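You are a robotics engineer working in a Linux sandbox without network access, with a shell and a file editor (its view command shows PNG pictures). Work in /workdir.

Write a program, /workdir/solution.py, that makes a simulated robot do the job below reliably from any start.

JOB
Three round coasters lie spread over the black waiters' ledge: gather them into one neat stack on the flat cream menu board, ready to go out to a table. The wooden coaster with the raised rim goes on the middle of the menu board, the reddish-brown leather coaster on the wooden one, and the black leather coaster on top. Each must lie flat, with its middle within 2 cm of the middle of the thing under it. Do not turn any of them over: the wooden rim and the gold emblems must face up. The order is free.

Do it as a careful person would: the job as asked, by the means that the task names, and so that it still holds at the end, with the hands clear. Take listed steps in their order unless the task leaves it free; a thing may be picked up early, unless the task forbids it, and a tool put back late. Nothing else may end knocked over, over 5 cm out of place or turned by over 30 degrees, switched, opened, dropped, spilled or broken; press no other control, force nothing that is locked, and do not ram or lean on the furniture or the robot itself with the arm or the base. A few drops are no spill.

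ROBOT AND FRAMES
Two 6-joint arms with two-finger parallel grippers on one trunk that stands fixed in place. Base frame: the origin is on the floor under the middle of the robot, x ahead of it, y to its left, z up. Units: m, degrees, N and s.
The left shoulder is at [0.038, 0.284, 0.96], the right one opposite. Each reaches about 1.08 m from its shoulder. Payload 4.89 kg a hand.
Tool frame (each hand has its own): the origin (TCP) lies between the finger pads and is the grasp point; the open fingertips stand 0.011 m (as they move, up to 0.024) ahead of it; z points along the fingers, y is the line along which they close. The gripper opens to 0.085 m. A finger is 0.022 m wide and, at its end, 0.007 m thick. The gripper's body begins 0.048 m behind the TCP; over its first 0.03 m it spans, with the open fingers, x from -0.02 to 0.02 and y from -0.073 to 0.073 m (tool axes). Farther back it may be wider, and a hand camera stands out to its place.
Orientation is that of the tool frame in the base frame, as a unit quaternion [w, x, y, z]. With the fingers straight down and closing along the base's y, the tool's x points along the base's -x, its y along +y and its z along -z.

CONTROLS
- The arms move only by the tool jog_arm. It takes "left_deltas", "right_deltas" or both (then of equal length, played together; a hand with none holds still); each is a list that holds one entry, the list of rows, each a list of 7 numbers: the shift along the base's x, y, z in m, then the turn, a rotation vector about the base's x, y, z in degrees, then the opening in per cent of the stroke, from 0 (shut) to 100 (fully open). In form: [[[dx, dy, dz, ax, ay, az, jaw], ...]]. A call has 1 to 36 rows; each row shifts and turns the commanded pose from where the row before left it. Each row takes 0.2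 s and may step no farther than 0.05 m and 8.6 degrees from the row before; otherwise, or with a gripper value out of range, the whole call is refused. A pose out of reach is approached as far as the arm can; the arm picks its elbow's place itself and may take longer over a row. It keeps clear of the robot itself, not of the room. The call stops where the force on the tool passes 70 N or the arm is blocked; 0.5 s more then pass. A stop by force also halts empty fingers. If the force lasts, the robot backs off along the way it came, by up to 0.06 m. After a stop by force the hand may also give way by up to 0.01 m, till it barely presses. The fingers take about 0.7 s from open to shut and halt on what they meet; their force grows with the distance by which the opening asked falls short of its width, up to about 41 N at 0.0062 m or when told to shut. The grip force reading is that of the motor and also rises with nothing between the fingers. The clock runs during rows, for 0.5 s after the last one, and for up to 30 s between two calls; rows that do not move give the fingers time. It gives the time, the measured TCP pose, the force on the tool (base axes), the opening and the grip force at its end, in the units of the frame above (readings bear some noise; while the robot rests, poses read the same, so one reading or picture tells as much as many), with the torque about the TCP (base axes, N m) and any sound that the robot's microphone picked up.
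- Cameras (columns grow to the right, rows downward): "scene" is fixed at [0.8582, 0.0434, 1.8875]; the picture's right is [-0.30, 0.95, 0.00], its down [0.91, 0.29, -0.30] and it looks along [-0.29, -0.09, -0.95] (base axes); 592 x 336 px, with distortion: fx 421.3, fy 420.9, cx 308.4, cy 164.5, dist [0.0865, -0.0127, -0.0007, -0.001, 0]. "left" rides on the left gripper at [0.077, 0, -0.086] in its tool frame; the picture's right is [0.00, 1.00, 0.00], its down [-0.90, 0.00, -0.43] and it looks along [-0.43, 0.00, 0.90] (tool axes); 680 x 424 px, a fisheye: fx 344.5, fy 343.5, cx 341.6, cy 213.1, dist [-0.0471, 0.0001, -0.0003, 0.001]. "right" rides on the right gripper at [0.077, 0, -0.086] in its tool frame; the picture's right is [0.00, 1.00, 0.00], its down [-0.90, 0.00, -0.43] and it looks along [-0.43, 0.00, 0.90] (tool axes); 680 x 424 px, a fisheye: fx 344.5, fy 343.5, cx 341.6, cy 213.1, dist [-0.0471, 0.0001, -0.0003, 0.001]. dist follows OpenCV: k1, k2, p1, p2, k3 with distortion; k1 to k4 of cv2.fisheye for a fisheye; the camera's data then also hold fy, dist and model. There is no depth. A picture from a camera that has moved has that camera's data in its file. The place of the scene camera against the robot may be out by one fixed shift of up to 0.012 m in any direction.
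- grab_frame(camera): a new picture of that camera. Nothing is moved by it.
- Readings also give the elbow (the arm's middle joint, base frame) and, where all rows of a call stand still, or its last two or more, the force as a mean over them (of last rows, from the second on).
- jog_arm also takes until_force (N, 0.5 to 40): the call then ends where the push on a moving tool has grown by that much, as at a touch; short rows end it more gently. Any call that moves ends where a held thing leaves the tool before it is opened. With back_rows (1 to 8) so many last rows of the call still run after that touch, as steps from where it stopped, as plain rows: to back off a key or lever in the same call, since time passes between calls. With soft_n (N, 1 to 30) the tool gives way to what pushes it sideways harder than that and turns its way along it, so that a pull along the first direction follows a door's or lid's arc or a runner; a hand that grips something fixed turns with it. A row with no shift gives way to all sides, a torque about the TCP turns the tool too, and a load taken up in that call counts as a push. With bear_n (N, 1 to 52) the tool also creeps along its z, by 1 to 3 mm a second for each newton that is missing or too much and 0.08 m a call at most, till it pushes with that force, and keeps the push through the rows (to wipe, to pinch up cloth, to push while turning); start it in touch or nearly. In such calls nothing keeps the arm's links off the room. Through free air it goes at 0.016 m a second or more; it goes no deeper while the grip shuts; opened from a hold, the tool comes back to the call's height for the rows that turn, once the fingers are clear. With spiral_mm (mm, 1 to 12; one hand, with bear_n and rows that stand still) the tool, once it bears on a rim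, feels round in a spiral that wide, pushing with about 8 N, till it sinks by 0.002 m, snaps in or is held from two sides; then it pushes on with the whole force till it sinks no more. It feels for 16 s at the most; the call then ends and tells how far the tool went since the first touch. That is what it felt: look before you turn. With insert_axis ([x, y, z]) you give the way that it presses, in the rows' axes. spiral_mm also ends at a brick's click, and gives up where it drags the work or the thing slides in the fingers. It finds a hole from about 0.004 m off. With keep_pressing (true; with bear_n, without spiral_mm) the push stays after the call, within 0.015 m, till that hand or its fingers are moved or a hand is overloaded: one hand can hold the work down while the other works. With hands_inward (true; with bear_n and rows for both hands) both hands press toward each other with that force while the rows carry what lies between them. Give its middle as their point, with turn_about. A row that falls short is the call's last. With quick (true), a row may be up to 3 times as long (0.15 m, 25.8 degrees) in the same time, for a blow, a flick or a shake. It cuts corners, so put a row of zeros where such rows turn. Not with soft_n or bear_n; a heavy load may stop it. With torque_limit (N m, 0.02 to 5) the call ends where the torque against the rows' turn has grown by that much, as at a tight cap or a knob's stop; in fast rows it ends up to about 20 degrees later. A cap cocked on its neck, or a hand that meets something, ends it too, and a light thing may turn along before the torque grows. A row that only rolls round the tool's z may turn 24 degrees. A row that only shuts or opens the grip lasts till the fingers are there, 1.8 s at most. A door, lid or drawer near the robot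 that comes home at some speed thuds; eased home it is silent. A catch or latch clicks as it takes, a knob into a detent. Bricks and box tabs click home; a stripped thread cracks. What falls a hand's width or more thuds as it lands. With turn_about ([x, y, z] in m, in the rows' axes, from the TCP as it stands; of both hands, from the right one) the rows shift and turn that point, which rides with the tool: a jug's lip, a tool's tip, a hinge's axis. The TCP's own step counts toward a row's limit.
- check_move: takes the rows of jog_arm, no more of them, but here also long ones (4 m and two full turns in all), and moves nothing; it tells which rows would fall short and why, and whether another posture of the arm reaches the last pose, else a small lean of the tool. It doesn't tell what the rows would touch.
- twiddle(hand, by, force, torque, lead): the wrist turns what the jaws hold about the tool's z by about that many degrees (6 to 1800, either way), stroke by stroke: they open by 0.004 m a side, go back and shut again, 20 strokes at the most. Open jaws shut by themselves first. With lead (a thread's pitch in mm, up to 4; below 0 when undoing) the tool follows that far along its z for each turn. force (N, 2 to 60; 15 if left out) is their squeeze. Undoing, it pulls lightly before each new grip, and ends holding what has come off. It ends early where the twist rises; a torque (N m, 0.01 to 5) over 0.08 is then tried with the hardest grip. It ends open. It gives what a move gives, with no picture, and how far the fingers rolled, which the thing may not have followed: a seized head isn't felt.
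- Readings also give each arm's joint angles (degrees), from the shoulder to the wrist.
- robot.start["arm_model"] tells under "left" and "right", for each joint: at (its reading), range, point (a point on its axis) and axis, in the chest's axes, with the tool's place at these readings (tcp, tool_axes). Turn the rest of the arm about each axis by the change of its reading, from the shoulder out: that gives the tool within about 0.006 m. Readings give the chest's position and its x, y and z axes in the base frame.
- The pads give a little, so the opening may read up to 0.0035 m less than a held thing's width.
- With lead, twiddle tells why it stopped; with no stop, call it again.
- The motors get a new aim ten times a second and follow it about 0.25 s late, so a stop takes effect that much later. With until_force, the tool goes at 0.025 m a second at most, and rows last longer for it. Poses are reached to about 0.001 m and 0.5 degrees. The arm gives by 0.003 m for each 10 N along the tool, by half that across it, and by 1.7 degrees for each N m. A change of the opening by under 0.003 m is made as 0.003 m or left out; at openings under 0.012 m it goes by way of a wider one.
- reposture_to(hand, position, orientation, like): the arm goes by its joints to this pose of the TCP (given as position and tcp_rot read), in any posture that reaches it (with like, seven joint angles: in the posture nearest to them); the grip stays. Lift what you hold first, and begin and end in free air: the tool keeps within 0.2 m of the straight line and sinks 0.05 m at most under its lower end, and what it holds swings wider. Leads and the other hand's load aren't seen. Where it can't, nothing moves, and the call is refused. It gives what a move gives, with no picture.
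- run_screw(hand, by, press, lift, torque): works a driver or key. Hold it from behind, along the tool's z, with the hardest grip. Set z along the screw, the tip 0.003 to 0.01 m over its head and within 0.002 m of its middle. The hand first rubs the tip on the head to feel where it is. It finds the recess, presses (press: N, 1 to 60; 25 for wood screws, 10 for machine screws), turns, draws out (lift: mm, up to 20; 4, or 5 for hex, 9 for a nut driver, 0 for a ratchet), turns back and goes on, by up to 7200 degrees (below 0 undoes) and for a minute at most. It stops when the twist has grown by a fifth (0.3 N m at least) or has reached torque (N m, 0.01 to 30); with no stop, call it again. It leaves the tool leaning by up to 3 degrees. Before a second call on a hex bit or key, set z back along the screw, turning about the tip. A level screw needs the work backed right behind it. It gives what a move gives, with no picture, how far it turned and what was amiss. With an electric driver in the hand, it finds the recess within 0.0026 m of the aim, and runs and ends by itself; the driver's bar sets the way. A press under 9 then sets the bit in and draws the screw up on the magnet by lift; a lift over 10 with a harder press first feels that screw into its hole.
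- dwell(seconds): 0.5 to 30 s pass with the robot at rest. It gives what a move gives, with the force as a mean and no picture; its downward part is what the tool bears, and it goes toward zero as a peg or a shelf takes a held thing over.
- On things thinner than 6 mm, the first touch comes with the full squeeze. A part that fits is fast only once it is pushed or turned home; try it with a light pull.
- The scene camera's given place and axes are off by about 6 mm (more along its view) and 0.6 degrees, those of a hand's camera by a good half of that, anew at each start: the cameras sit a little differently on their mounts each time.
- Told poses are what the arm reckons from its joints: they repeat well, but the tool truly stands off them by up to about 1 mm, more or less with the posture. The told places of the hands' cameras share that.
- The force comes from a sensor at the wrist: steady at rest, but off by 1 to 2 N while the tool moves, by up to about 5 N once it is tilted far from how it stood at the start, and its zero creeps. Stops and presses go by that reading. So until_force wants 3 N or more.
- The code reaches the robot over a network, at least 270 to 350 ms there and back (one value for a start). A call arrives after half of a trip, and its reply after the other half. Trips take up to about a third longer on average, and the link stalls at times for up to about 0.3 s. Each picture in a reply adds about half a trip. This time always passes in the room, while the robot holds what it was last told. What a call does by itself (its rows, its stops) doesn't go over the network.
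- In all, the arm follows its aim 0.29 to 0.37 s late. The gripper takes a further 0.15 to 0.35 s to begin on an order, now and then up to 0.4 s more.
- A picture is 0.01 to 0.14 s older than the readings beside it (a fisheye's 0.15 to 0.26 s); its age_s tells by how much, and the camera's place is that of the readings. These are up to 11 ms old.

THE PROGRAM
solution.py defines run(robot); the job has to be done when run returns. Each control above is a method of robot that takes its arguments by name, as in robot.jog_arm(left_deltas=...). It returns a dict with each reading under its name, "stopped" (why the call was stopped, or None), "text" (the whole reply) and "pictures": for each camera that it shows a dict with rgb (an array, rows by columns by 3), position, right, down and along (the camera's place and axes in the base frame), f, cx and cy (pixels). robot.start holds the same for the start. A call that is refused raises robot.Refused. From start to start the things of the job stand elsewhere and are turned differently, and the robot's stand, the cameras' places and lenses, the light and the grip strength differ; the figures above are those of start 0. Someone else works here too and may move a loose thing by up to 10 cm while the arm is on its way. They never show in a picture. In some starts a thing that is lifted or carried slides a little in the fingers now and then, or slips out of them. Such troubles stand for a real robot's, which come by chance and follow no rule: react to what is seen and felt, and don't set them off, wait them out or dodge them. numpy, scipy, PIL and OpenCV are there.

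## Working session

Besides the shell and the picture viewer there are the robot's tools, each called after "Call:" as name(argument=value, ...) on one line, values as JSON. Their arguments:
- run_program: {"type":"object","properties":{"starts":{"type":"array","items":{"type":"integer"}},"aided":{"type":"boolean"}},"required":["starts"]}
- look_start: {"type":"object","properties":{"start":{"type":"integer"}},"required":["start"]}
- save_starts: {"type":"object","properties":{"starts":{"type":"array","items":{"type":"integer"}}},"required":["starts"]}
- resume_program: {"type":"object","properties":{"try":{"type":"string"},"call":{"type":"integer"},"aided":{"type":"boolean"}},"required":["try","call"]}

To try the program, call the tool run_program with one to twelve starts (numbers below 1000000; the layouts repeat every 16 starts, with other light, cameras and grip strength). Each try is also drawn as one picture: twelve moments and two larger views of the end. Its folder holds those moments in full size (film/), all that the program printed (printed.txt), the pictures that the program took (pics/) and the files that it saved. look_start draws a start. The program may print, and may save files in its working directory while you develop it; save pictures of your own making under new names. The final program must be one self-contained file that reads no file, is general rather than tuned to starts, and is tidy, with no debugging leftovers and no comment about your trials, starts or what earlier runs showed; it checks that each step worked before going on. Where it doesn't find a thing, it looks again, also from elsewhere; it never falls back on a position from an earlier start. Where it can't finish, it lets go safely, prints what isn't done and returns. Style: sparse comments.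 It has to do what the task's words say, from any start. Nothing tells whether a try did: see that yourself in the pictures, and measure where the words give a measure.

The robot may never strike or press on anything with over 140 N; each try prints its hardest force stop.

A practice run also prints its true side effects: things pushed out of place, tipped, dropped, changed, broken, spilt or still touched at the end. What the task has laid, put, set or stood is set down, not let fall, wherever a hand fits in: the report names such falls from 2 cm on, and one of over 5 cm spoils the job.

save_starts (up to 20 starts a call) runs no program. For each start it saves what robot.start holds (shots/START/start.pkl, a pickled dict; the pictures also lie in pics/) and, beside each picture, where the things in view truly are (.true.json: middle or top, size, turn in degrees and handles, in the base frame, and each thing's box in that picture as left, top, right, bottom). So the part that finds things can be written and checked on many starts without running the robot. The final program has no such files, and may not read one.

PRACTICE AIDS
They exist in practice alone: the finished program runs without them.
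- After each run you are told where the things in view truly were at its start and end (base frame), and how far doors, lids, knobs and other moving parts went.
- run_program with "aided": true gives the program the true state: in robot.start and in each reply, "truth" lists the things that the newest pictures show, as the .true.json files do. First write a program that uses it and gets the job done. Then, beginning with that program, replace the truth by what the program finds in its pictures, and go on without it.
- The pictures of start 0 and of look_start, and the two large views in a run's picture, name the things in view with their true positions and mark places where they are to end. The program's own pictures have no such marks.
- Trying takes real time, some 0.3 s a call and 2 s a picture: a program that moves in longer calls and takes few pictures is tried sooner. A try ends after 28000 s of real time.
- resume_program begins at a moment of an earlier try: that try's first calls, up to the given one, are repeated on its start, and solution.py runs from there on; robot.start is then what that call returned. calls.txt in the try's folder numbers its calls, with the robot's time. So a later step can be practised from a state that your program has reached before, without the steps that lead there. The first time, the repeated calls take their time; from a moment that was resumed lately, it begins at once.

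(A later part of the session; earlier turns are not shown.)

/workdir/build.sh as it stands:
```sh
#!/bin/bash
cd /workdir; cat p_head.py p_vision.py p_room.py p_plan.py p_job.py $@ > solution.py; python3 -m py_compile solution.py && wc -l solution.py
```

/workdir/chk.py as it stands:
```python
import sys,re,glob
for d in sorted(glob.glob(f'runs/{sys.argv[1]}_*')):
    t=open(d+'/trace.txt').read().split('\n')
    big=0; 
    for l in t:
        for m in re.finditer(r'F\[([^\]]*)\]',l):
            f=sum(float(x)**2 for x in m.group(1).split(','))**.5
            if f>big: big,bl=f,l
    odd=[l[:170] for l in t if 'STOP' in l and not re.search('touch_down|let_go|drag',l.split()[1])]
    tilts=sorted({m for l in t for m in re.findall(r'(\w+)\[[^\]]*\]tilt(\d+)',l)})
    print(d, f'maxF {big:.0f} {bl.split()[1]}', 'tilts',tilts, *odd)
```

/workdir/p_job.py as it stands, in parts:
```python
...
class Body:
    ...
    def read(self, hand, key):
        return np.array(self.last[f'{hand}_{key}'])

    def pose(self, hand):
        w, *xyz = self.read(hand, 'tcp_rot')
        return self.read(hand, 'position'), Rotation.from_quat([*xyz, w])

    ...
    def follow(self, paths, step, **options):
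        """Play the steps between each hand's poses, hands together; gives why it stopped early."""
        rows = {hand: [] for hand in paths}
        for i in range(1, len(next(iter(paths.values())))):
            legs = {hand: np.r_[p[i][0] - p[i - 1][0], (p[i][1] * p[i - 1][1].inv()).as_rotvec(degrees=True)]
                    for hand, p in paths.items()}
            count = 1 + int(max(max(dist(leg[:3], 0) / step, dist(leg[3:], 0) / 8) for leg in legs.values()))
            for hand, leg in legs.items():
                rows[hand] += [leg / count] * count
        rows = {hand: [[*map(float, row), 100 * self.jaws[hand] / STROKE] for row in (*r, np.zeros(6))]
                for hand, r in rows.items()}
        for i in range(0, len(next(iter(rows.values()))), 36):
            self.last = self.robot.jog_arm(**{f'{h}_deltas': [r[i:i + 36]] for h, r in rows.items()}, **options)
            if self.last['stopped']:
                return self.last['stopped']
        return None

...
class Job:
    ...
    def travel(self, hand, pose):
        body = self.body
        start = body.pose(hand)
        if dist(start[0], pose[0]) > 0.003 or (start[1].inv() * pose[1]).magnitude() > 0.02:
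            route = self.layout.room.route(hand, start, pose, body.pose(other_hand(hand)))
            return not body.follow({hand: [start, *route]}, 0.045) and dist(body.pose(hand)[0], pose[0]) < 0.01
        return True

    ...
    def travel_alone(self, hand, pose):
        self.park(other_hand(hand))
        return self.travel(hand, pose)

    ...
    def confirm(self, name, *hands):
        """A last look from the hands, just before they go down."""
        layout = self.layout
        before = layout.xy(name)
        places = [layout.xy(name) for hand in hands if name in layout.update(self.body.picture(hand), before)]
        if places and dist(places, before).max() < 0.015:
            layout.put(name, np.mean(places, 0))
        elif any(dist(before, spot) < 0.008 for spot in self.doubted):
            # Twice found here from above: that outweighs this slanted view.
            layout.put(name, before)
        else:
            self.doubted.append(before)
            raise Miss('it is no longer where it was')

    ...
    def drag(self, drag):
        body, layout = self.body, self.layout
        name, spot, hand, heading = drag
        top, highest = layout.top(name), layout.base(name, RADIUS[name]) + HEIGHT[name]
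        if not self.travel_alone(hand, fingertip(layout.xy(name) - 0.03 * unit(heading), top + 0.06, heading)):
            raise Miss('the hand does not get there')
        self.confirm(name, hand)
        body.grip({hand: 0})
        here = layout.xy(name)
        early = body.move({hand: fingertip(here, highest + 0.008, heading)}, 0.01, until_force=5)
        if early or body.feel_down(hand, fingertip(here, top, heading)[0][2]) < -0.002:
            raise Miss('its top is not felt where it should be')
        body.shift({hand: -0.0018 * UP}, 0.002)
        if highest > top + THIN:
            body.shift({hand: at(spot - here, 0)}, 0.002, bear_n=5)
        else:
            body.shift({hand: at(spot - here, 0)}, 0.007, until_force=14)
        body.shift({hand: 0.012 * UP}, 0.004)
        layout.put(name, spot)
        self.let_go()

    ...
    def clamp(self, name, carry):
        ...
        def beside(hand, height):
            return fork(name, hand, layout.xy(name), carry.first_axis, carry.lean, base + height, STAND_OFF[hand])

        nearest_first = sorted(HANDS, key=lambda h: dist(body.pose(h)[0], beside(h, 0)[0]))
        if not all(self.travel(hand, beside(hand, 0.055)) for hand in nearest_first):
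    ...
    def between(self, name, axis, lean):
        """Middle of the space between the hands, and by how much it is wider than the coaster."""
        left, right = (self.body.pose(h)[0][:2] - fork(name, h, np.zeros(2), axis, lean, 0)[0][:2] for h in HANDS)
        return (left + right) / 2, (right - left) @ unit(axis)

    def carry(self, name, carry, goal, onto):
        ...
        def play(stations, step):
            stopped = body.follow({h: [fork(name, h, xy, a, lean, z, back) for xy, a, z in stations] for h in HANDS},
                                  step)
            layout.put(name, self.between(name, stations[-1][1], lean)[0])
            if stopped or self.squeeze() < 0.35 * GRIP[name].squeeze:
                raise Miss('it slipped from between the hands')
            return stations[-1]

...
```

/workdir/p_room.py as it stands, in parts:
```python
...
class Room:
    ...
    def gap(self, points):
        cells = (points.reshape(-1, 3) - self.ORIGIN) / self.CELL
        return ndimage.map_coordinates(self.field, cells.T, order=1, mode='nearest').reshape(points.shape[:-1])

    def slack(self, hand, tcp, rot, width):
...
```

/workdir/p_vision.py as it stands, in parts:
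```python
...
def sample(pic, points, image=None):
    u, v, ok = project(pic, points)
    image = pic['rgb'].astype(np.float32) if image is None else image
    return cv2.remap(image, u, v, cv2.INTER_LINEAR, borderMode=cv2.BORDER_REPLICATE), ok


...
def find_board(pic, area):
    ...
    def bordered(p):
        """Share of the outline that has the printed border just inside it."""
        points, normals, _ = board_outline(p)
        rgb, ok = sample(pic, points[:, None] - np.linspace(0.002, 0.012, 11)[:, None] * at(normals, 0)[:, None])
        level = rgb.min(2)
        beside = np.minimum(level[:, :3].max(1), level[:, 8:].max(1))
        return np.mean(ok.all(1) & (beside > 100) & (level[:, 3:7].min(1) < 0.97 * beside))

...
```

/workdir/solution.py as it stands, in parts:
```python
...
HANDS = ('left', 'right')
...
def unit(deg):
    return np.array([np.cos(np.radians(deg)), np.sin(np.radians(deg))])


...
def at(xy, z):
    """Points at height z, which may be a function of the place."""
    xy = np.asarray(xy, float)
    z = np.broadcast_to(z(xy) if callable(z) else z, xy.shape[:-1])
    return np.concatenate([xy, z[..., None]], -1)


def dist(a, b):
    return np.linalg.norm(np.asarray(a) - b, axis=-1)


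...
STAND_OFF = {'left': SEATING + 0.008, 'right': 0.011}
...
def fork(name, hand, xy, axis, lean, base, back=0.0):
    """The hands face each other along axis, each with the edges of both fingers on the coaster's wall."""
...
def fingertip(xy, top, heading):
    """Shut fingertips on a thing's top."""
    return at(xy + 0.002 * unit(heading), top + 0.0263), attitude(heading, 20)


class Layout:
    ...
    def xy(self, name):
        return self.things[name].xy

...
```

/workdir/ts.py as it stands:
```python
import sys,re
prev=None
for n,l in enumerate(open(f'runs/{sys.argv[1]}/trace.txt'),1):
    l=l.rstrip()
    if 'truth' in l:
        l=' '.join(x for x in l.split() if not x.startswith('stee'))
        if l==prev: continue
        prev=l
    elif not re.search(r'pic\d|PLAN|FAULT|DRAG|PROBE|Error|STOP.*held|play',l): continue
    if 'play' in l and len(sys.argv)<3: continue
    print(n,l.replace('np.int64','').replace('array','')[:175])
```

```bash
cd /workdir; python3 chk.py 027; cat v/tp3.txt; ps aux | grep tp3 | grep -v grep | wc -l; python3 ts.py 027_start96 | head -70
```

```text
runs/027_start84 maxF 10 clamp:1004 tilts []
runs/027_start89 maxF 9 play:1033 tilts [('wood', '1')]
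runs/027_start95 maxF 10 play:1033 tilts [('coas', '1'), ('wood', '1')]
runs/027_start96 maxF 11 play:1033 tilts [('wood', '1')] 97 play:1033 l [0.725,-0.1756,0.9926] F[-1.8,0.2,-0.5] Tz0.00 o0.0244 g0.2 | r [0.8317,-0.2635,0.9875] F[2.,-1.2,-0.8] Tz-0.06 o0.066 g0.7 STOP stopped in row 2 (right ha
runs/027_start97 maxF 10 play:1033 tilts [('coas', '1'), ('wood', '1')]
runs/027_start98 maxF 10 play:1033 tilts [('coas', '1'), ('wood', '1')]
runs/027_start99 maxF 11 play:1033 tilts [('coas', '1'), ('wood', '1')]
640 fail 7 board shifts 10 lean24 10
(2, 'board', array([ 0.66, -0.02]), True, 'w>r20 0.07 w(15, -80, -80) P+ r>r20 0.08 r>r20 0.15 r(1, -90, -90)L70 b>r20 0.07 b(1, -80, -80)L24')
(4, 'board', array([0.9 , 0.06]), False, 'BOARD[-0.04  0.  ] w>r20 0.08 w(24, -90, -100) red NONE black NONE')
(4, 'board', array([0.9 , 0.05]), False, 'BOARD[-0.04  0.  ] w>r20 0.11 w(15, -90, -100) red NONE black NONE')
(4, 'board', array([0.91, 0.03]), False, 'BOARD[-0.04  0.  ] wood NONE red NONE black NONE')
(5, 'board', array([0.72, 0.04]), False, 'w(15, -80, -80) P- CLEAR P- red NONE b>l-20 0.10 b(1, -120, -120)L27')
(5, 'board', array([0.71, 0.07]), False, 'w(15, -80, -80) P- CLEAR P- red NONE P- black NONE')
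(5, 'board', array([0.65, 0.1 ]), True, 'w(15, -80, -80) P+ r>r20 0.12 r(1, -100, -100)L26 b>l-20 0.27 b(1, -90, -90)L40')
(6, 'board', array([0.82, 0.06]), True, 'w(15, -70, -90) r>r20 0.06 r(1, -120, -120)L24 P+ b>l-20 0.13 b>r20 0.05 b(1, -120, -120)L29')
(6, 'board', array([0.74, 0.09]), False, 'w(15, -70, -70) r(1, -120, -120)L-9 P- black NONE')
(6, 'board', array([0.75, 0.09]), True, 'w(15, -70, -70) r>r20 0.03 r(1, -90, -90)L-2 P+ b>l-20 0.16 b>r20 0.09 b(1, -130, -130)L27')
(6, 'board', array([0.82, 0.08]), True, 'w(15, -70, -90) r>r20 0.06 r(1, -120, -120)L21 P+ b>l-20 0.11 b>r20 0.06 b(1, -120, -120)L28')
(10, 'black', array([0.65, 0.2 ]), True, 'w>r20 0.03 w(15, -60, -60) P+ r>r20 0.07 r(1, -100, -100)L21 b(1, -60, -60)L15')
(11, 'black', array([0.58, 0.19]), True, 'w>r20 0.02 w(15, -50, -50) P+ P- P- P- P- CLEAR P+ CLEAR b>r20 0.16 r(1, -130, -130)L-8 b>r20 0.07 b(1, -90, -90)L29')
(11, 'black', array([0.56, 0.18]), True, 'w>r20 0.02 w(15, -50, -50) P+ r>r20 0.03 r(1, -110, -110)L-15 b>r20 0.15 b(1, -60, -60)L34')
(13, 'board', array([0.73, 0.07]), True, 'w>r20 0.11 w(15, -80, -80) r>r20 0.05 r(1, -80, -80)L25 P+ b>r20 0.16 b>r20 0.08 b(1, -90, -90)L34')
(13, 'board', array([0.7 , 0.08]), True, 'w>r20 0.08 w(15, -70, -70) r>r20 0.05 r(1, -80, -80)L13 P+ b>r20 0.17 b>r20 0.07 b(1, -130, -130)L23')
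(13, 'board', array([0.72, 0.06]), True, 'w>r20 0.08 w(15, -70, -70) r>r20 0.05 r(1, -90, -90)L22 P+ b>r20 0.17 b>r20 0.05 b(1, -110, -110)L22')
(14, 'board', array([ 0.76, -0.09]), True, 'P- P+ w>r20 0.06 w>r20 0.01 w(24, -70, -70) r(1, -120, -110)L34 b>l-20 0.14 b(1, -100, -100)L23')
(15, 'board', array([0.74, 0.12]), False, 'w(15, -70, -80) r>r20 0.04 r(1, -110, -110)L22 P- black NONE')
(15, 'board', array([0.72, 0.09]), True, 'w(15, -70, -70) r>r20 0.04 r(1, -120, -120)L26 P+ b>l-20 0.17 b(1, -120, -120)L0')
(15, 'black', array([0.9 , 0.36]), True, 'w(15, -70, -70) r>r20 0.04 r(1, -130, -130)L29 P+ b>l-20 0.30 b(1, -120, -120)L6')
0
6 truth wood[0.795,-0.23,0.958] menu[0.634,-0.062,0.952] coas[0.585,0.166,0.952] coas[0.709,0.247,0.952]
14    pic3 left board[0.635,-0.068]q1.00 wood[0.801,-0.24]q0.50
16    pic4 scene board[0.634,-0.058]q0.93 wood[0.795,-0.225]q0.85
20    pic5 right board[0.633,-0.06]q0.96 wood[0.792,-0.227]q0.98
21    PLAN wood at [0.7923,-0.227] Carry(lean=15, first_axis=(-70), last_axis=(-70))
25    pic6 left wood[0.797,-0.241]q0.83
27    pic7 right wood[0.792,-0.232]q0.83
32    pic8 left board[0.634,-0.068]q1.00 wood[0.801,-0.24]q0.54
34    pic9 scene board[0.634,-0.058]q0.94 wood[0.794,-0.226]q0.84
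38    pic10 right board[0.633,-0.059]q0.94 wood[0.792,-0.227]q0.97
39    PLAN wood at [0.7922,-0.2269] Carry(lean=15, first_axis=(-40), last_axis=(-40))
43    pic11 left wood[0.801,-0.239]q0.87
45    pic12 right board[0.638,-0.07]q0.63 wood[0.794,-0.232]q0.79
60 truth wood[0.786,-0.223,0.958] menu[0.634,-0.062,0.952] coas[0.585,0.166,0.952] coas[0.709,0.247,0.952]
61    pic13 left board[0.635,-0.068]q1.00 wood[0.791,-0.232]q0.63
63    pic14 scene board[0.634,-0.058]q0.94 wood[0.785,-0.218]q0.84
67    pic15 right board[0.633,-0.06]q1.00 wood[0.783,-0.22]q0.97
68    PLAN wood at [0.7829,-0.2201] Drag(name='wood', spot=([ 0.764, -0.22 ]), hand='right', heading=20)
69    DRAG Drag(name='wood', spot=([ 0.764, -0.22 ]), hand='right', heading=20)
72    pic16 right wood[0.783,-0.22]q0.92
83 truth wood[0.769,-0.224,0.958] menu[0.634,-0.062,0.952] coas[0.585,0.166,0.952] coas[0.709,0.247,0.952]
84    pic17 right board[0.632,-0.06]q1.00 wood[0.765,-0.221]q0.91
85    PLAN wood at [0.7652,-0.2208] Carry(lean=15, first_axis=(-80), last_axis=(-80))
89    pic18 left wood[0.768,-0.236]q0.79
91    pic19 right wood[0.766,-0.225]q0.74
96    pic20 left board[0.634,-0.068]q1.00 wood[0.773,-0.233]q0.70
98    pic21 scene board[0.634,-0.058]q0.94 wood[0.768,-0.219]q0.85
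102    pic22 right board[0.633,-0.06]q1.00 wood[0.765,-0.221]q0.93
103    PLAN wood at [0.7655,-0.2211] Carry(lean=15, first_axis=(-50), last_axis=(-50))
107    pic23 left wood[0.773,-0.234]q0.86
109    pic24 right board[0.637,-0.07]q0.69 wood[0.767,-0.226]q0.78
118 truth wood[0.748,-0.203,0.971]tilt1 menu[0.634,-0.062,0.952] coas[0.585,0.166,0.952] coas[0.709,0.247,0.952]
119    pic25 scene wood[0.748,-0.204]q0.63
127 truth wood[0.635,-0.069,0.962] menu[0.634,-0.062,0.952] coas[0.585,0.166,0.952] coas[0.709,0.247,0.952]
128    pic26 left board[0.634,-0.068]q0.74 wood[0.636,-0.075]q0.88
130    pic27 scene board[0.634,-0.058]q0.71 wood[0.635,-0.065]q0.77
133    pic28 left red[0.587,0.161]q1.00
134    PLAN red at [0.5869,0.1613] Carry(lean=1, first_axis=(-120), last_axis=(-120))
138    pic29 left red[0.579,0.161]q1.00 black[0.706,0.243]q1.00
140    pic30 right red[0.581,0.166]q1.00
152 truth wood[0.635,-0.069,0.962] menu[0.634,-0.062,0.952] coas[0.601,0.105,0.964] coas[0.709,0.247,0.952]
153    pic31 scene board[0.634,-0.058]q0.70 wood[0.635,-0.064]q0.90
161 truth wood[0.635,-0.069,0.962] menu[0.634,-0.062,0.952] coas[0.635,-0.069,0.973] coas[0.709,0.247,0.952]
162    pic32 left red[0.637,-0.075]q1.00 board[0.635,-0.068]q0.75 wood[0.636,-0.075]q0.83
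164    pic33 scene red[0.636,-0.065]q0.99 board[0.634,-0.058]q0.69 wood[0.635,-0.065]q0.89
167    pic34 left black[0.712,0.243]q1.00
168    PLAN black at [0.7121,0.2433] Drag(name='black', spot=([0.704, 0.188]), hand='right', heading=20)
169    DRAG Drag(name='black', spot=([0.704, 0.188]), hand='right', heading=20)
173    pic35 right black[0.707,0.249]q1.00
185 truth wood[0.635,-0.069,0.962] menu[0.634,-0.062,0.952] coas[0.635,-0.069,0.973] coas[0.706,0.185,0.952]
186    pic36 left black[0.709,0.181]q1.00
187    PLAN black at [0.7089,0.1812] Carry(lean=1, first_axis=(-90), last_axis=(-90))
191    pic37 left black[0.703,0.178]q1.00
193    pic38 right black[0.703,0.184]q1.00
205 truth wood[0.635,-0.069,0.962] menu[0.634,-0.062,0.952] coas[0.635,-0.069,0.973] coas[0.679,0.103,0.963]
206    pic39 scene
214 truth wood[0.635,-0.069,0.962] menu[0.634,-0.062,0.952] coas[0.635,-0.069,0.973] coas[0.636,-0.068,0.977]
215    pic40 left black[0.637,-0.074]q1.00 board[0.635,-0.068]q0.75 wood[0.636,-0.075]q0.70
217    pic41 scene black[0.636,-0.064]q0.99 board[0.634,-0.058]q0.70 wood[0.635,-0.065]q0.93
```

View /workdir/runs/027_start96/film.png

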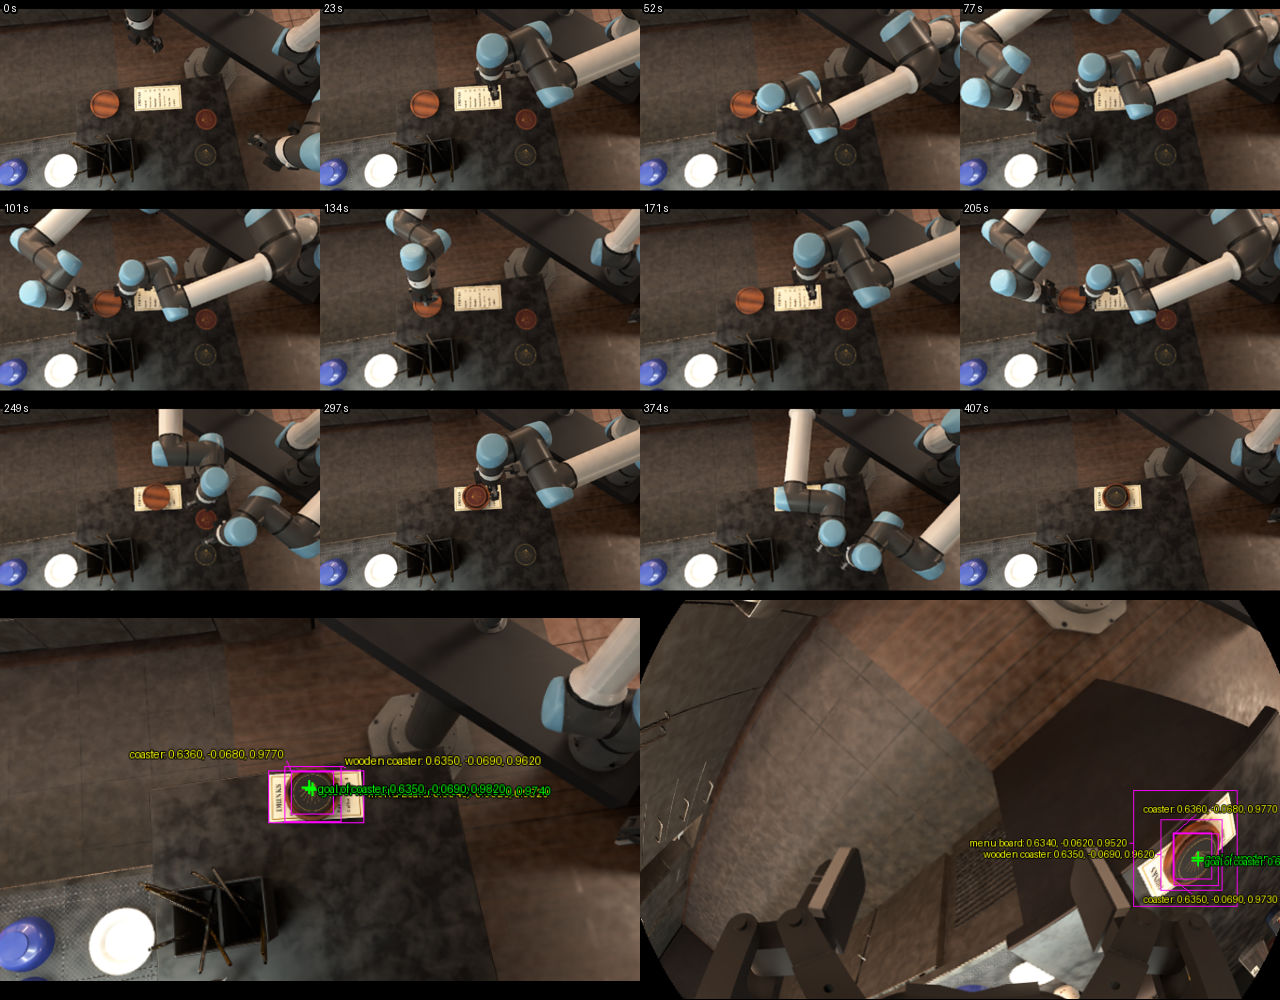

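```bash
cd /workdir; sed -n 44,60p runs/027_start96/trace.txt | cut -c1-420
```

```text
   truth wood[0.795,-0.23,0.958] menu[0.634,-0.062,0.952] coas[0.585,0.166,0.952] coas[0.709,0.247,0.952]
   pic12 right board[0.638,-0.07]q0.63 wood[0.794,-0.232]q0.79
81 clamp:986 l [0.7135,-0.1629,1.0384] F[-0.4,0.2,-0.2] Tz0.02 o0.0244 g0.1 | r [0.8521,-0.2767,1.0314] F[0.5,0.,0.2] Tz0.02 o0.0663 g0.0
83 clamp:987 l [0.7203,-0.1707,1.0123] F[-0.9,-0.2,0.4] Tz0.03 o0.0244 g0.1 | r [0.8562,-0.285,1.0058] F[0.3,-0.2,-0.3] Tz0.02 o0.0663 g0.1
86 clamp:988 l [0.7206,-0.1709,0.9821] F[-0.4,-0.1,0.3] Tz0.02 o0.0244 g0.0 | r [0.8565,-0.286,0.9756] F[0.8,-0.2,-0.1] Tz0.03 o0.0663 g0.1
89 clamp:995 r [0.8361,-0.2683,0.9756] F[0.7,-0.4,-0.4] Tz0.01 o0.0663 g0.1
92 clamp:999 l [0.7309,-0.1812,0.982] F[-4.6,2.7,-0.3] Tz-0.11 o0.0244 g0.5
93 clamp:1004 l [0.7319,-0.1818,0.9819] F[-9.1,5.4,0.5] Tz-0.18 o0.0247 g1.5 | r [0.8377,-0.2701,0.9764] F[9.1,-4.8,-0.8] Tz-0.13 o0.0671 g2.4
96 play:1033 l [0.7311,-0.1821,0.989] F[-10.4,3.9,-1.] Tz-0.05 o0.0247 g1.2 | r [0.8372,-0.2696,0.9845] F[10.,-4.7,-0.2] Tz-0.33 o0.0676 g4.3
97 play:1033 l [0.725,-0.1756,0.9926] F[-1.8,0.2,-0.5] Tz0.00 o0.0244 g0.2 | r [0.8317,-0.2635,0.9875] F[2.,-1.2,-0.8] Tz-0.06 o0.066 g0.7 STOP stopped in row 2 (right hand): the held thing left the tool;
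99 let_go:928 l [0.7254,-0.1761,0.9847] F[0.3,-0.5,-0.2] Tz0.02 o0.0244 g0.0 | r [0.8315,-0.2634,0.9814] F[0.6,-0.6,0.5] Tz0.01 o0.066 g0.1 STOP stopped in row 6 (right hand): the force on the tool changed
101 let_go:932 l [0.7174,-0.1689,0.9874] F[-0.3,-0.1,-0.4] Tz0.01 o0.0244 g0.0 | r [0.8387,-0.2697,0.9834] F[0.5,-0.1,-0.3] Tz0.02 o0.066 g0.0
103 let_go:933 l [0.7172,-0.169,1.0299] F[-0.7,-0.4,0.2] Tz0.02 o0.0244 g0.0 | r [0.8393,-0.2698,1.03] F[0.4,-0.4,-0.2] Tz0.00 o0.066 g0.0
105 let_go:934 l [0.7171,-0.1691,1.0298] F[-0.8,-0.2,0.2] Tz0.02 o0.0848 g0.0 | r [0.8393,-0.2699,1.0299] F[0.5,-0.6,-0.2] Tz-0.01 o0.0853 g0.0
111 travel:843 r [0.45,-0.4497,1.2195] F[0.5,-0.1,-0.2] Tz-0.02 o0.0853 g0.0
114 travel:843 l [0.5936,-0.034,1.134] F[-0.1,-0.3,0.3] Tz-0.01 o0.0848 g0.1
   truth wood[0.786,-0.223,0.958] menu[0.634,-0.062,0.952] coas[0.585,0.166,0.952] coas[0.709,0.247,0.952]
```

```bash
cd /workdir; sed -i 's/if places and dist(places, before).max() < 0.015:/if places and dist(places, before).max() < 0.018:/' p_job.py; ./build.sh
python3 - <<'E'
import ast,re,collections
src=open('solution.py').read(); t=ast.parse(src)
words=collections.Counter(re.findall(r'[A-Za-z_]\w*',src))
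defs=set()
for n in ast.walk(t):
    if isinstance(n,(ast.FunctionDef,ast.ClassDef)): defs.add(n.name)
    if isinstance(n,ast.Name) and isinstance(n.ctx,ast.Store): defs.add(n.id)
    if isinstance(n,ast.Attribute) and isinstance(n.ctx,ast.Store): defs.add(n.attr)
    if isinstance(n,ast.alias): defs.add((n.asname or n.name))
print('used once:',[d for d in defs if words[d]<2])
for f in ast.walk(t):
    if isinstance(f,ast.FunctionDef):
        st={n.id for n in ast.walk(f) if isinstance(n,ast.Name) and isinstance(n.ctx,ast.Store)}|{a.arg for a in f.args.args}
        ld={n.id for n in ast.walk(f) if isinstance(n,ast.Name) and isinstance(n.ctx,ast.Load)}
        u=st-ld-{'_','self'}
        if u: print(f.name,u)
print('long:',[(i+1,len(l)) for i,l in enumerate(src.split('\n')) if len(l)>110])
E
grep -n -i -E "truth|open\(|pickle|debug|trace|start [0-9]|trial" solution.py; grep -n '#' solution.py; tail -c 200 solution.py | cat -A | tail -2
```

```text
1070 solution.py
used once: ['run']
long: [(213, 113), (335, 111), (718, 112), (843, 111), (956, 111), (980, 114), (1024, 114), (1033, 117)]
60:# ---------------------------------------------------------------- pictures
237:        # Glare pales the rim's top; with the colour capped, its darker inner wall makes no edge.
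282:# ---------------------------------------------------------------- room and arms
410:# ---------------------------------------------------------------- planning
418:# The right hand pushes a coaster this far, which seats it between its two fingers.
421:# Circles, along the grip's axis, that cover a leather coaster and the fingers beside it.
423:# A coaster is only moved to places this far inside the part of the ledge that is known.
520:            # The hands know better than the camera where they set the wooden coaster down.
678:# ---------------------------------------------------------------- motion
748:# ---------------------------------------------------------------- the job
754:GIVE = 0.0006  # m by which the two arms together yield to each newton of squeeze
836:    # -- getting about and looking
907:            # Twice found here from above: that outweighs this slanted view.
936:    # -- one fingertip
973:    # -- both hands
    for name, under in UNDER.items():$
        print(f'{"Done" if name in job.done else "NOT done"}: the {LABEL[name]} on the {LABEL[under]}.')$
```

```bash
cd /workdir; python3 - <<'E'
def sub(f,a,b):
    s=open(f).read(); assert s.count(a)==1,(f,a); open(f,'w').write(s.replace(a,b))
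sub('p_vision.py',"""        rgb, ok = sample(pic, points[:, None] - np.linspace(0.002, 0.012, 11)[:, None] * at(normals, 0)[:, None])
""","""        depths = np.linspace(0.002, 0.012, 11)[:, None]
        rgb, ok = sample(pic, points[:, None] - depths * at(normals, 0)[:, None])
""")
sub('p_room.py',"""        return ndimage.map_coordinates(self.field, cells.T, order=1, mode='nearest').reshape(points.shape[:-1])
""","""        gaps = ndimage.map_coordinates(self.field, cells.T, order=1, mode='nearest')
        return gaps.reshape(points.shape[:-1])
""")
sub('p_job.py',"""            self.last = self.robot.jog_arm(**{f'{h}_deltas': [r[i:i + 36]] for h, r in rows.items()}, **options)
""","""            deltas = {f'{hand}_deltas': [r[i:i + 36]] for hand, r in rows.items()}
            self.last = self.robot.jog_arm(**deltas, **options)
""")
sub('p_job.py',"""            return not body.follow({hand: [start, *route]}, 0.045) and dist(body.pose(hand)[0], pose[0]) < 0.01
""","""            stopped = body.follow({hand: [start, *route]}, 0.045)
            return not stopped and dist(body.pose(hand)[0], pose[0]) < 0.01
""")
sub('p_job.py',"""        if not self.travel_alone(hand, fingertip(layout.xy(name) - 0.03 * unit(heading), top + 0.06, heading)):
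""","""        above = fingertip(layout.xy(name) - 0.03 * unit(heading), top + 0.06, heading)
        if not self.travel_alone(hand, above):
""")
sub('p_job.py',"""            return fork(name, hand, layout.xy(name), carry.first_axis, carry.lean, base + height, STAND_OFF[hand])
""","""            return fork(name, hand, layout.xy(name), carry.first_axis, carry.lean,
                        base + height, STAND_OFF[hand])
""")
sub('p_job.py',"""        left, right = (self.body.pose(h)[0][:2] - fork(name, h, np.zeros(2), axis, lean, 0)[0][:2] for h in HANDS)
""","""        left, right = (self.body.pose(h)[0][:2] - fork(name, h, np.zeros(2), axis, lean, 0)[0][:2]
                       for h in HANDS)
""")
sub('p_job.py',"""            stopped = body.follow({h: [fork(name, h, xy, a, lean, z, back) for xy, a, z in stations] for h in HANDS},
                                  step)
""","""            paths = {h: [fork(name, h, xy, a, lean, z, back) for xy, a, z in stations] for h in HANDS}
            stopped = body.follow(paths, step)
""")
E
./build.sh; awk 'length>110' solution.py | wc -l; md5sum solution.py; cp solution.py old/final_candidate_1.py
```

```text
1077 solution.py
0
8d11132d1c0ce9754956a39b32f813d0  solution.py
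```

Call:
run_program(starts=[1000,1001,1002,1003,1004,1005,1006,1007])

```text
start 1000: the program ran to its end; ended at 321 s after 133 calls; force stops 0; side effects: none; picture: runs/028_start1000/film.png
truly, at the start (base frame, m): wooden coaster middle [0.839, -0.245, 0.958], turned -40.0 degrees; menu board middle [0.692, 0.026, 0.952], turned -172.0 degrees; coaster middle [0.486, 0.159, 0.952], turned -90.0 degrees; coaster middle [0.675, 0.349, 0.952], turned -36.0 degrees; steel straw middle [0.891, -0.056, 1.047], turned -18.0 degrees; steel straw middle [0.903, -0.036, 1.035], turned -50.0 degrees; sake bottle middle [0.919, 0.495, 1.062], turned -45.0 degrees; steel straw middle [0.898, 0.028, 1.051], turned -42.0 degrees; steel straw middle [0.944, -0.112, 1.047], turned -140.0 degrees; steel straw middle [0.954, -0.123, 1.06], turned -41.0 degrees; steel straw middle [0.91, 0.044, 1.059], turned -46.0 degrees; straw box middle [0.931, -0.041, 1.012], turned -45.0 degrees; steel straw middle [0.96, -0.089, 1.039], turned -9.0 degrees
truly, at the end (base frame, m): wooden coaster middle [0.693, 0.026, 0.962], turned -59.0 degrees; menu board middle [0.692, 0.026, 0.952], turned -172.0 degrees; coaster middle [0.693, 0.027, 0.973], turned -92.0 degrees; coaster middle [0.693, 0.029, 0.977], turned -38.0 degrees
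Done: the wooden coaster on the menu board.
Done: the reddish-brown coaster on the wooden coaster.
Done: the black coaster on the reddish-brown coaster.

start 1001: the program ran to its end; ended at 309 s after 134 calls; force stops 0; side effects: none; picture: runs/028_start1001/film.png
truly, at the start (base frame, m): wooden coaster middle [0.846, -0.204, 0.958], turned -35.0 degrees; menu board middle [0.7, 0.081, 0.952], turned -31.0 degrees; coaster middle [0.482, 0.132, 0.952], turned 163.0 degrees; coaster middle [0.658, 0.348, 0.952], turned -47.0 degrees; sake bottle middle [0.955, 0.53, 1.062], turned -45.0 degrees
truly, at the end (base frame, m): wooden coaster middle [0.702, 0.076, 0.962], turned -35.0 degrees; menu board middle [0.7, 0.081, 0.952], turned -31.0 degrees; coaster middle [0.698, 0.078, 0.973], turned 163.0 degrees; coaster middle [0.696, 0.081, 0.977], turned -46.0 degrees
Done: the wooden coaster on the menu board.
Done: the reddish-brown coaster on the wooden coaster.
Done: the black coaster on the reddish-brown coaster.

start 1002: the program ran to its end; ended at 367 s after 155 calls; force stops 0; side effects: none; picture: runs/028_start1002/film.png
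truly, at the start (base frame, m): wooden coaster middle [0.819, -0.139, 0.958], turned 73.0 degrees; menu board middle [0.644, 0.009, 0.952], turned 76.0 degrees; coaster middle [0.568, 0.248, 0.952], turned -121.0 degrees; coaster middle [0.715, 0.192, 0.952], turned -128.0 degrees
truly, at the end (base frame, m): wooden coaster middle [0.638, 0.015, 0.962], turned 67.0 degrees; menu board middle [0.637, 0.013, 0.952], turned 75.0 degrees; coaster middle [0.639, 0.014, 0.973], turned -123.0 degrees; coaster middle [0.638, 0.014, 0.977], turned -127.0 degrees
Done: the wooden coaster on the menu board.
Done: the reddish-brown coaster on the wooden coaster.
Done: the black coaster on the reddish-brown coaster.

start 1003: the program ran to its end; ended at 305 s after 134 calls; force stops 0; side effects: none; picture: runs/028_start1003/film.png
truly, at the start (base frame, m): wooden coaster middle [0.822, -0.188, 0.958], turned -25.0 degrees; menu board middle [0.597, -0.031, 0.952], turned 45.0 degrees; coaster middle [0.479, 0.086, 0.952], turned 60.0 degrees; coaster middle [0.624, 0.13, 0.952], turned 131.0 degrees
truly, at the end (base frame, m): wooden coaster middle [0.594, -0.035, 0.962], turned -27.0 degrees; menu board middle [0.597, -0.031, 0.952], turned 45.0 degrees; coaster middle [0.593, -0.033, 0.973], turned 62.0 degrees; coaster middle [0.592, -0.032, 0.977], turned 133.0 degrees
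Done: the wooden coaster on the menu board.
Done: the reddish-brown coaster on the wooden coaster.
Done: the black coaster on the reddish-brown coaster.

start 1004: the program ran to its end; ended at 314 s after 135 calls; force stops 0; side effects: none; picture: runs/028_start1004/film.png
truly, at the start (base frame, m): wooden coaster middle [0.827, -0.29, 0.958], turned -41.0 degrees; menu board middle [0.711, -0.023, 0.952], turned -74.0 degrees; coaster middle [0.628, 0.13, 0.952], turned 72.0 degrees; coaster middle [0.689, 0.344, 0.952], turned -50.0 degrees; steel straw middle [0.921, -0.129, 1.047], turned -18.0 degrees; steel straw middle [0.933, -0.108, 1.035], turned -50.0 degrees; steel straw middle [0.929, -0.045, 1.051], turned -42.0 degrees; steel straw middle [0.941, -0.029, 1.059], turned -46.0 degrees
truly, at the end (base frame, m): wooden coaster middle [0.71, -0.028, 0.962], turned -51.0 degrees; menu board middle [0.711, -0.023, 0.952], turned -74.0 degrees; coaster middle [0.711, -0.026, 0.973], turned 75.0 degrees; coaster middle [0.712, -0.023, 0.977], turned -50.0 degrees
wooden coaster: its top is not felt where it should be; looking again
Done: the wooden coaster on the menu board.
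Done: the reddish-brown coaster on the wooden coaster.
Done: the black coaster on the reddish-brown coaster.

start 1005: the program ran to its end; ended at 367 s after 153 calls; force stops 0; side effects: none; picture: runs/028_start1005/film.png
truly, at the start (base frame, m): wooden coaster middle [0.882, -0.227, 0.958], turned 100.0 degrees; menu board middle [0.655, 0.007, 0.952], turned -101.0 degrees; coaster middle [0.509, 0.127, 0.952], turned 118.0 degrees; coaster middle [0.745, 0.2, 0.952], turned -14.0 degrees
truly, at the end (base frame, m): wooden coaster middle [0.654, 0.01, 0.962], turned 96.0 degrees; menu board middle [0.655, 0.007, 0.952], turned -100.0 degrees; coaster middle [0.652, 0.011, 0.973], turned 117.0 degrees; coaster middle [0.652, 0.011, 0.977], turned -12.0 degrees
wooden coaster: a finger met something on the way down; looking again
Done: the wooden coaster on the menu board.
Done: the reddish-brown coaster on the wooden coaster.
Done: the black coaster on the reddish-brown coaster.

start 1006: the program ran to its end; ended at 281 s after 119 calls; force stops 0; side effects: none; picture: runs/028_start1006/film.png
truly, at the start (base frame, m): wooden coaster middle [0.929, -0.216, 0.958], turned 52.0 degrees; menu board middle [0.702, -0.019, 0.952], turned 49.0 degrees; coaster middle [0.779, 0.131, 0.952], turned -16.0 degrees; coaster middle [0.759, 0.325, 0.952], turned -99.0 degrees
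truly, at the end (base frame, m): wooden coaster middle [0.7, -0.022, 0.962], turned 58.0 degrees; menu board middle [0.702, -0.019, 0.952], turned 49.0 degrees; coaster middle [0.698, -0.02, 0.973], turned -16.0 degrees; coaster middle [0.698, -0.017, 0.977], turned -99.0 degrees
Done: the wooden coaster on the menu board.
Done: the reddish-brown coaster on the wooden coaster.
Done: the black coaster on the reddish-brown coaster.

start 1007: the program ran to its end; ended at 287 s after 119 calls; force stops 0; side effects: none; picture: runs/028_start1007/film.png
truly, at the start (base frame, m): wooden coaster middle [0.815, -0.092, 0.958], turned -138.0 degrees; menu board middle [0.676, 0.045, 0.952], turned 140.0 degrees; coaster middle [0.532, 0.109, 0.952], turned 38.0 degrees; coaster middle [0.841, 0.298, 0.952], turned 58.0 degrees
truly, at the end (base frame, m): wooden coaster middle [0.676, 0.047, 0.962], turned -139.0 degrees; menu board middle [0.676, 0.045, 0.952], turned 140.0 degrees; coaster middle [0.674, 0.048, 0.973], turned 37.0 degrees; coaster middle [0.673, 0.049, 0.977], turned 59.0 degrees
Done: the wooden coaster on the menu board.
Done: the reddish-brown coaster on the wooden coaster.
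Done: the black coaster on the reddish-brown coaster.
```

Call:
run_program(starts=[1008,1009,1010,1011,1012,1013,1014,1015])

```text
start 1008: the program ran to its end; ended at 282 s after 123 calls; force stops 0; side effects: none; picture: runs/029_start1008/film.png
truly, at the start (base frame, m): wooden coaster middle [0.795, -0.23, 0.958], turned -62.0 degrees; menu board middle [0.634, -0.062, 0.952], turned -140.0 degrees; coaster middle [0.585, 0.166, 0.952], turned 50.0 degrees; coaster middle [0.709, 0.247, 0.952], turned -63.0 degrees; steel straw middle [0.896, -0.061, 1.047], turned -18.0 degrees; steel straw middle [0.908, -0.041, 1.035], turned -50.0 degrees; steel straw middle [0.949, -0.117, 1.047], turned -140.0 degrees
truly, at the end (base frame, m): wooden coaster middle [0.632, -0.063, 0.962], turned -68.0 degrees; menu board middle [0.634, -0.062, 0.952], turned -140.0 degrees; coaster middle [0.633, -0.061, 0.973], turned 49.0 degrees; coaster middle [0.633, -0.057, 0.977], turned -64.0 degrees
Done: the wooden coaster on the menu board.
Done: the reddish-brown coaster on the wooden coaster.
Done: the black coaster on the reddish-brown coaster.

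start 1009: the program ran to its end; ended at 317 s after 136 calls; force stops 0; side effects: none; picture: runs/029_start1009/film.png
truly, at the start (base frame, m): wooden coaster middle [0.886, -0.213, 0.958], turned 5.0 degrees; menu board middle [0.794, 0.039, 0.952], turned -101.0 degrees; coaster middle [0.556, 0.115, 0.952], turned 81.0 degrees; coaster middle [0.648, 0.19, 0.952], turned 37.0 degrees
truly, at the end (base frame, m): wooden coaster middle [0.799, 0.037, 0.962], turned 17.0 degrees; menu board middle [0.794, 0.039, 0.952], turned -101.0 degrees; coaster middle [0.801, 0.036, 0.973], turned 69.0 degrees; coaster middle [0.802, 0.037, 0.977], turned 37.0 degrees
Done: the wooden coaster on the menu board.
Done: the reddish-brown coaster on the wooden coaster.
Done: the black coaster on the reddish-brown coaster.

start 1010: the program ran to its end; ended at 310 s after 134 calls; force stops 0; side effects: none; picture: runs/029_start1010/film.png
truly, at the start (base frame, m): wooden coaster middle [0.83, -0.263, 0.958], turned -4.0 degrees; menu board middle [0.67, -0.086, 0.952], turned -24.0 degrees; coaster middle [0.738, 0.109, 0.952], turned -160.0 degrees; coaster middle [0.467, 0.073, 0.952], turned -81.0 degrees
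truly, at the end (base frame, m): wooden coaster middle [0.67, -0.088, 0.962], turned 26.0 degrees; menu board middle [0.67, -0.086, 0.952], turned -24.0 degrees; coaster middle [0.669, -0.087, 0.973], turned -161.0 degrees; coaster middle [0.667, -0.086, 0.977], turned -81.0 degrees
Done: the wooden coaster on the menu board.
Done: the reddish-brown coaster on the wooden coaster.
Done: the black coaster on the reddish-brown coaster.

start 1011: the program ran to its end; ended at 363 s after 152 calls; force stops 0; side effects: none; picture: runs/029_start1011/film.png
truly, at the start (base frame, m): wooden coaster middle [0.846, -0.158, 0.958], turned -36.0 degrees; menu board middle [0.665, -0.004, 0.952], turned -128.0 degrees; coaster middle [0.472, 0.132, 0.952], turned 73.0 degrees; coaster middle [0.686, 0.239, 0.952], turned 34.0 degrees
truly, at the end (base frame, m): wooden coaster middle [0.666, -0.009, 0.962], turned -27.0 degrees; menu board middle [0.665, -0.004, 0.952], turned -128.0 degrees; coaster middle [0.664, -0.01, 0.973], turned 76.0 degrees; coaster middle [0.664, -0.01, 0.977], turned 35.0 degrees
wooden coaster: its top is not felt where it should be; looking again
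Done: the wooden coaster on the menu board.
Done: the reddish-brown coaster on the wooden coaster.
Done: the black coaster on the reddish-brown coaster.

start 1012: the program ran to its end; ended at 322 s after 134 calls; force stops 0; side effects: none; picture: runs/029_start1012/film.png
truly, at the start (base frame, m): wooden coaster middle [0.913, -0.22, 0.958], turned -19.0 degrees; menu board middle [0.83, 0.026, 0.952], turned -51.0 degrees; coaster middle [0.547, 0.093, 0.952], turned -143.0 degrees; coaster middle [0.78, 0.181, 0.952], turned -65.0 degrees
truly, at the end (base frame, m): wooden coaster middle [0.832, 0.026, 0.962], turned -55.0 degrees; menu board middle [0.83, 0.026, 0.952], turned -51.0 degrees; coaster middle [0.832, 0.027, 0.973], turned -143.0 degrees; coaster middle [0.831, 0.03, 0.977], turned -65.0 degrees
Done: the wooden coaster on the menu board.
Done: the reddish-brown coaster on the wooden coaster.
Done: the black coaster on the reddish-brown coaster.

start 1013: the program ran to its end; ended at 281 s after 120 calls; force stops 0; side effects: none; picture: runs/029_start1013/film.png
truly, at the start (base frame, m): wooden coaster middle [0.811, -0.121, 0.958], turned -106.0 degrees; menu board middle [0.668, 0.039, 0.952], turned 45.0 degrees; coaster middle [0.747, 0.177, 0.952], turned -26.0 degrees; coaster middle [0.78, 0.322, 0.952], turned -128.0 degrees
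truly, at the end (base frame, m): wooden coaster middle [0.67, 0.037, 0.962], turned -99.0 degrees; menu board middle [0.668, 0.039, 0.952], turned 45.0 degrees; coaster middle [0.665, 0.038, 0.973], turned -27.0 degrees; coaster middle [0.664, 0.04, 0.977], turned -124.0 degrees
Done: the wooden coaster on the menu board.
Done: the reddish-brown coaster on the wooden coaster.
Done: the black coaster on the reddish-brown coaster.

start 1014: the program ran to its end; ended at 299 s after 135 calls; force stops 0; side effects: none; picture: runs/029_start1014/film.png
truly, at the start (base frame, m): wooden coaster middle [0.848, -0.149, 0.958], turned -17.0 degrees; menu board middle [0.727, 0.034, 0.952], turned 75.0 degrees; coaster middle [0.558, 0.132, 0.952], turned -171.0 degrees; coaster middle [0.8, 0.194, 0.952], turned -44.0 degrees
truly, at the end (base frame, m): wooden coaster middle [0.726, 0.034, 0.962], turned -31.0 degrees; menu board middle [0.727, 0.034, 0.952], turned 75.0 degrees; coaster middle [0.726, 0.035, 0.973], turned -169.0 degrees; coaster middle [0.729, 0.037, 0.977], turned -43.0 degrees
wooden coaster: a finger met something on the way down; looking again
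Done: the wooden coaster on the menu board.
Done: the reddish-brown coaster on the wooden coaster.
Done: the black coaster on the reddish-brown coaster.

start 1015: the program ran to its end; ended at 379 s after 158 calls; force stops 0; side effects: none; picture: runs/029_start1015/film.png
truly, at the start (base frame, m): wooden coaster middle [0.801, -0.241, 0.958], turned 112.0 degrees; menu board middle [0.782, 0.071, 0.952], turned -161.0 degrees; coaster middle [0.493, 0.156, 0.952], turned -46.0 degrees; coaster middle [0.713, 0.306, 0.952], turned -41.0 degrees; steel straw middle [0.921, -0.085, 1.047], turned -18.0 degrees; steel straw middle [0.933, -0.065, 1.035], turned -50.0 degrees; sake bottle middle [0.919, 0.495, 1.062], turned -45.0 degrees; steel straw middle [0.974, -0.141, 1.047], turned -140.0 degrees; steel straw middle [0.984, -0.152, 1.06], turned -41.0 degrees; steel straw middle [0.928, -0.002, 1.051], turned -42.0 degrees
truly, at the end (base frame, m): wooden coaster middle [0.781, 0.073, 0.962], turned 109.0 degrees; menu board middle [0.782, 0.071, 0.952], turned -161.0 degrees; coaster middle [0.78, 0.071, 0.973], turned -44.0 degrees; coaster middle [0.781, 0.071, 0.977], turned -40.0 degrees
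wooden coaster: it is no longer where it was; looking again
Done: the wooden coaster on the menu board.
Done: the reddish-brown coaster on the wooden coaster.
Done: the black coaster on the reddish-brown coaster.
```

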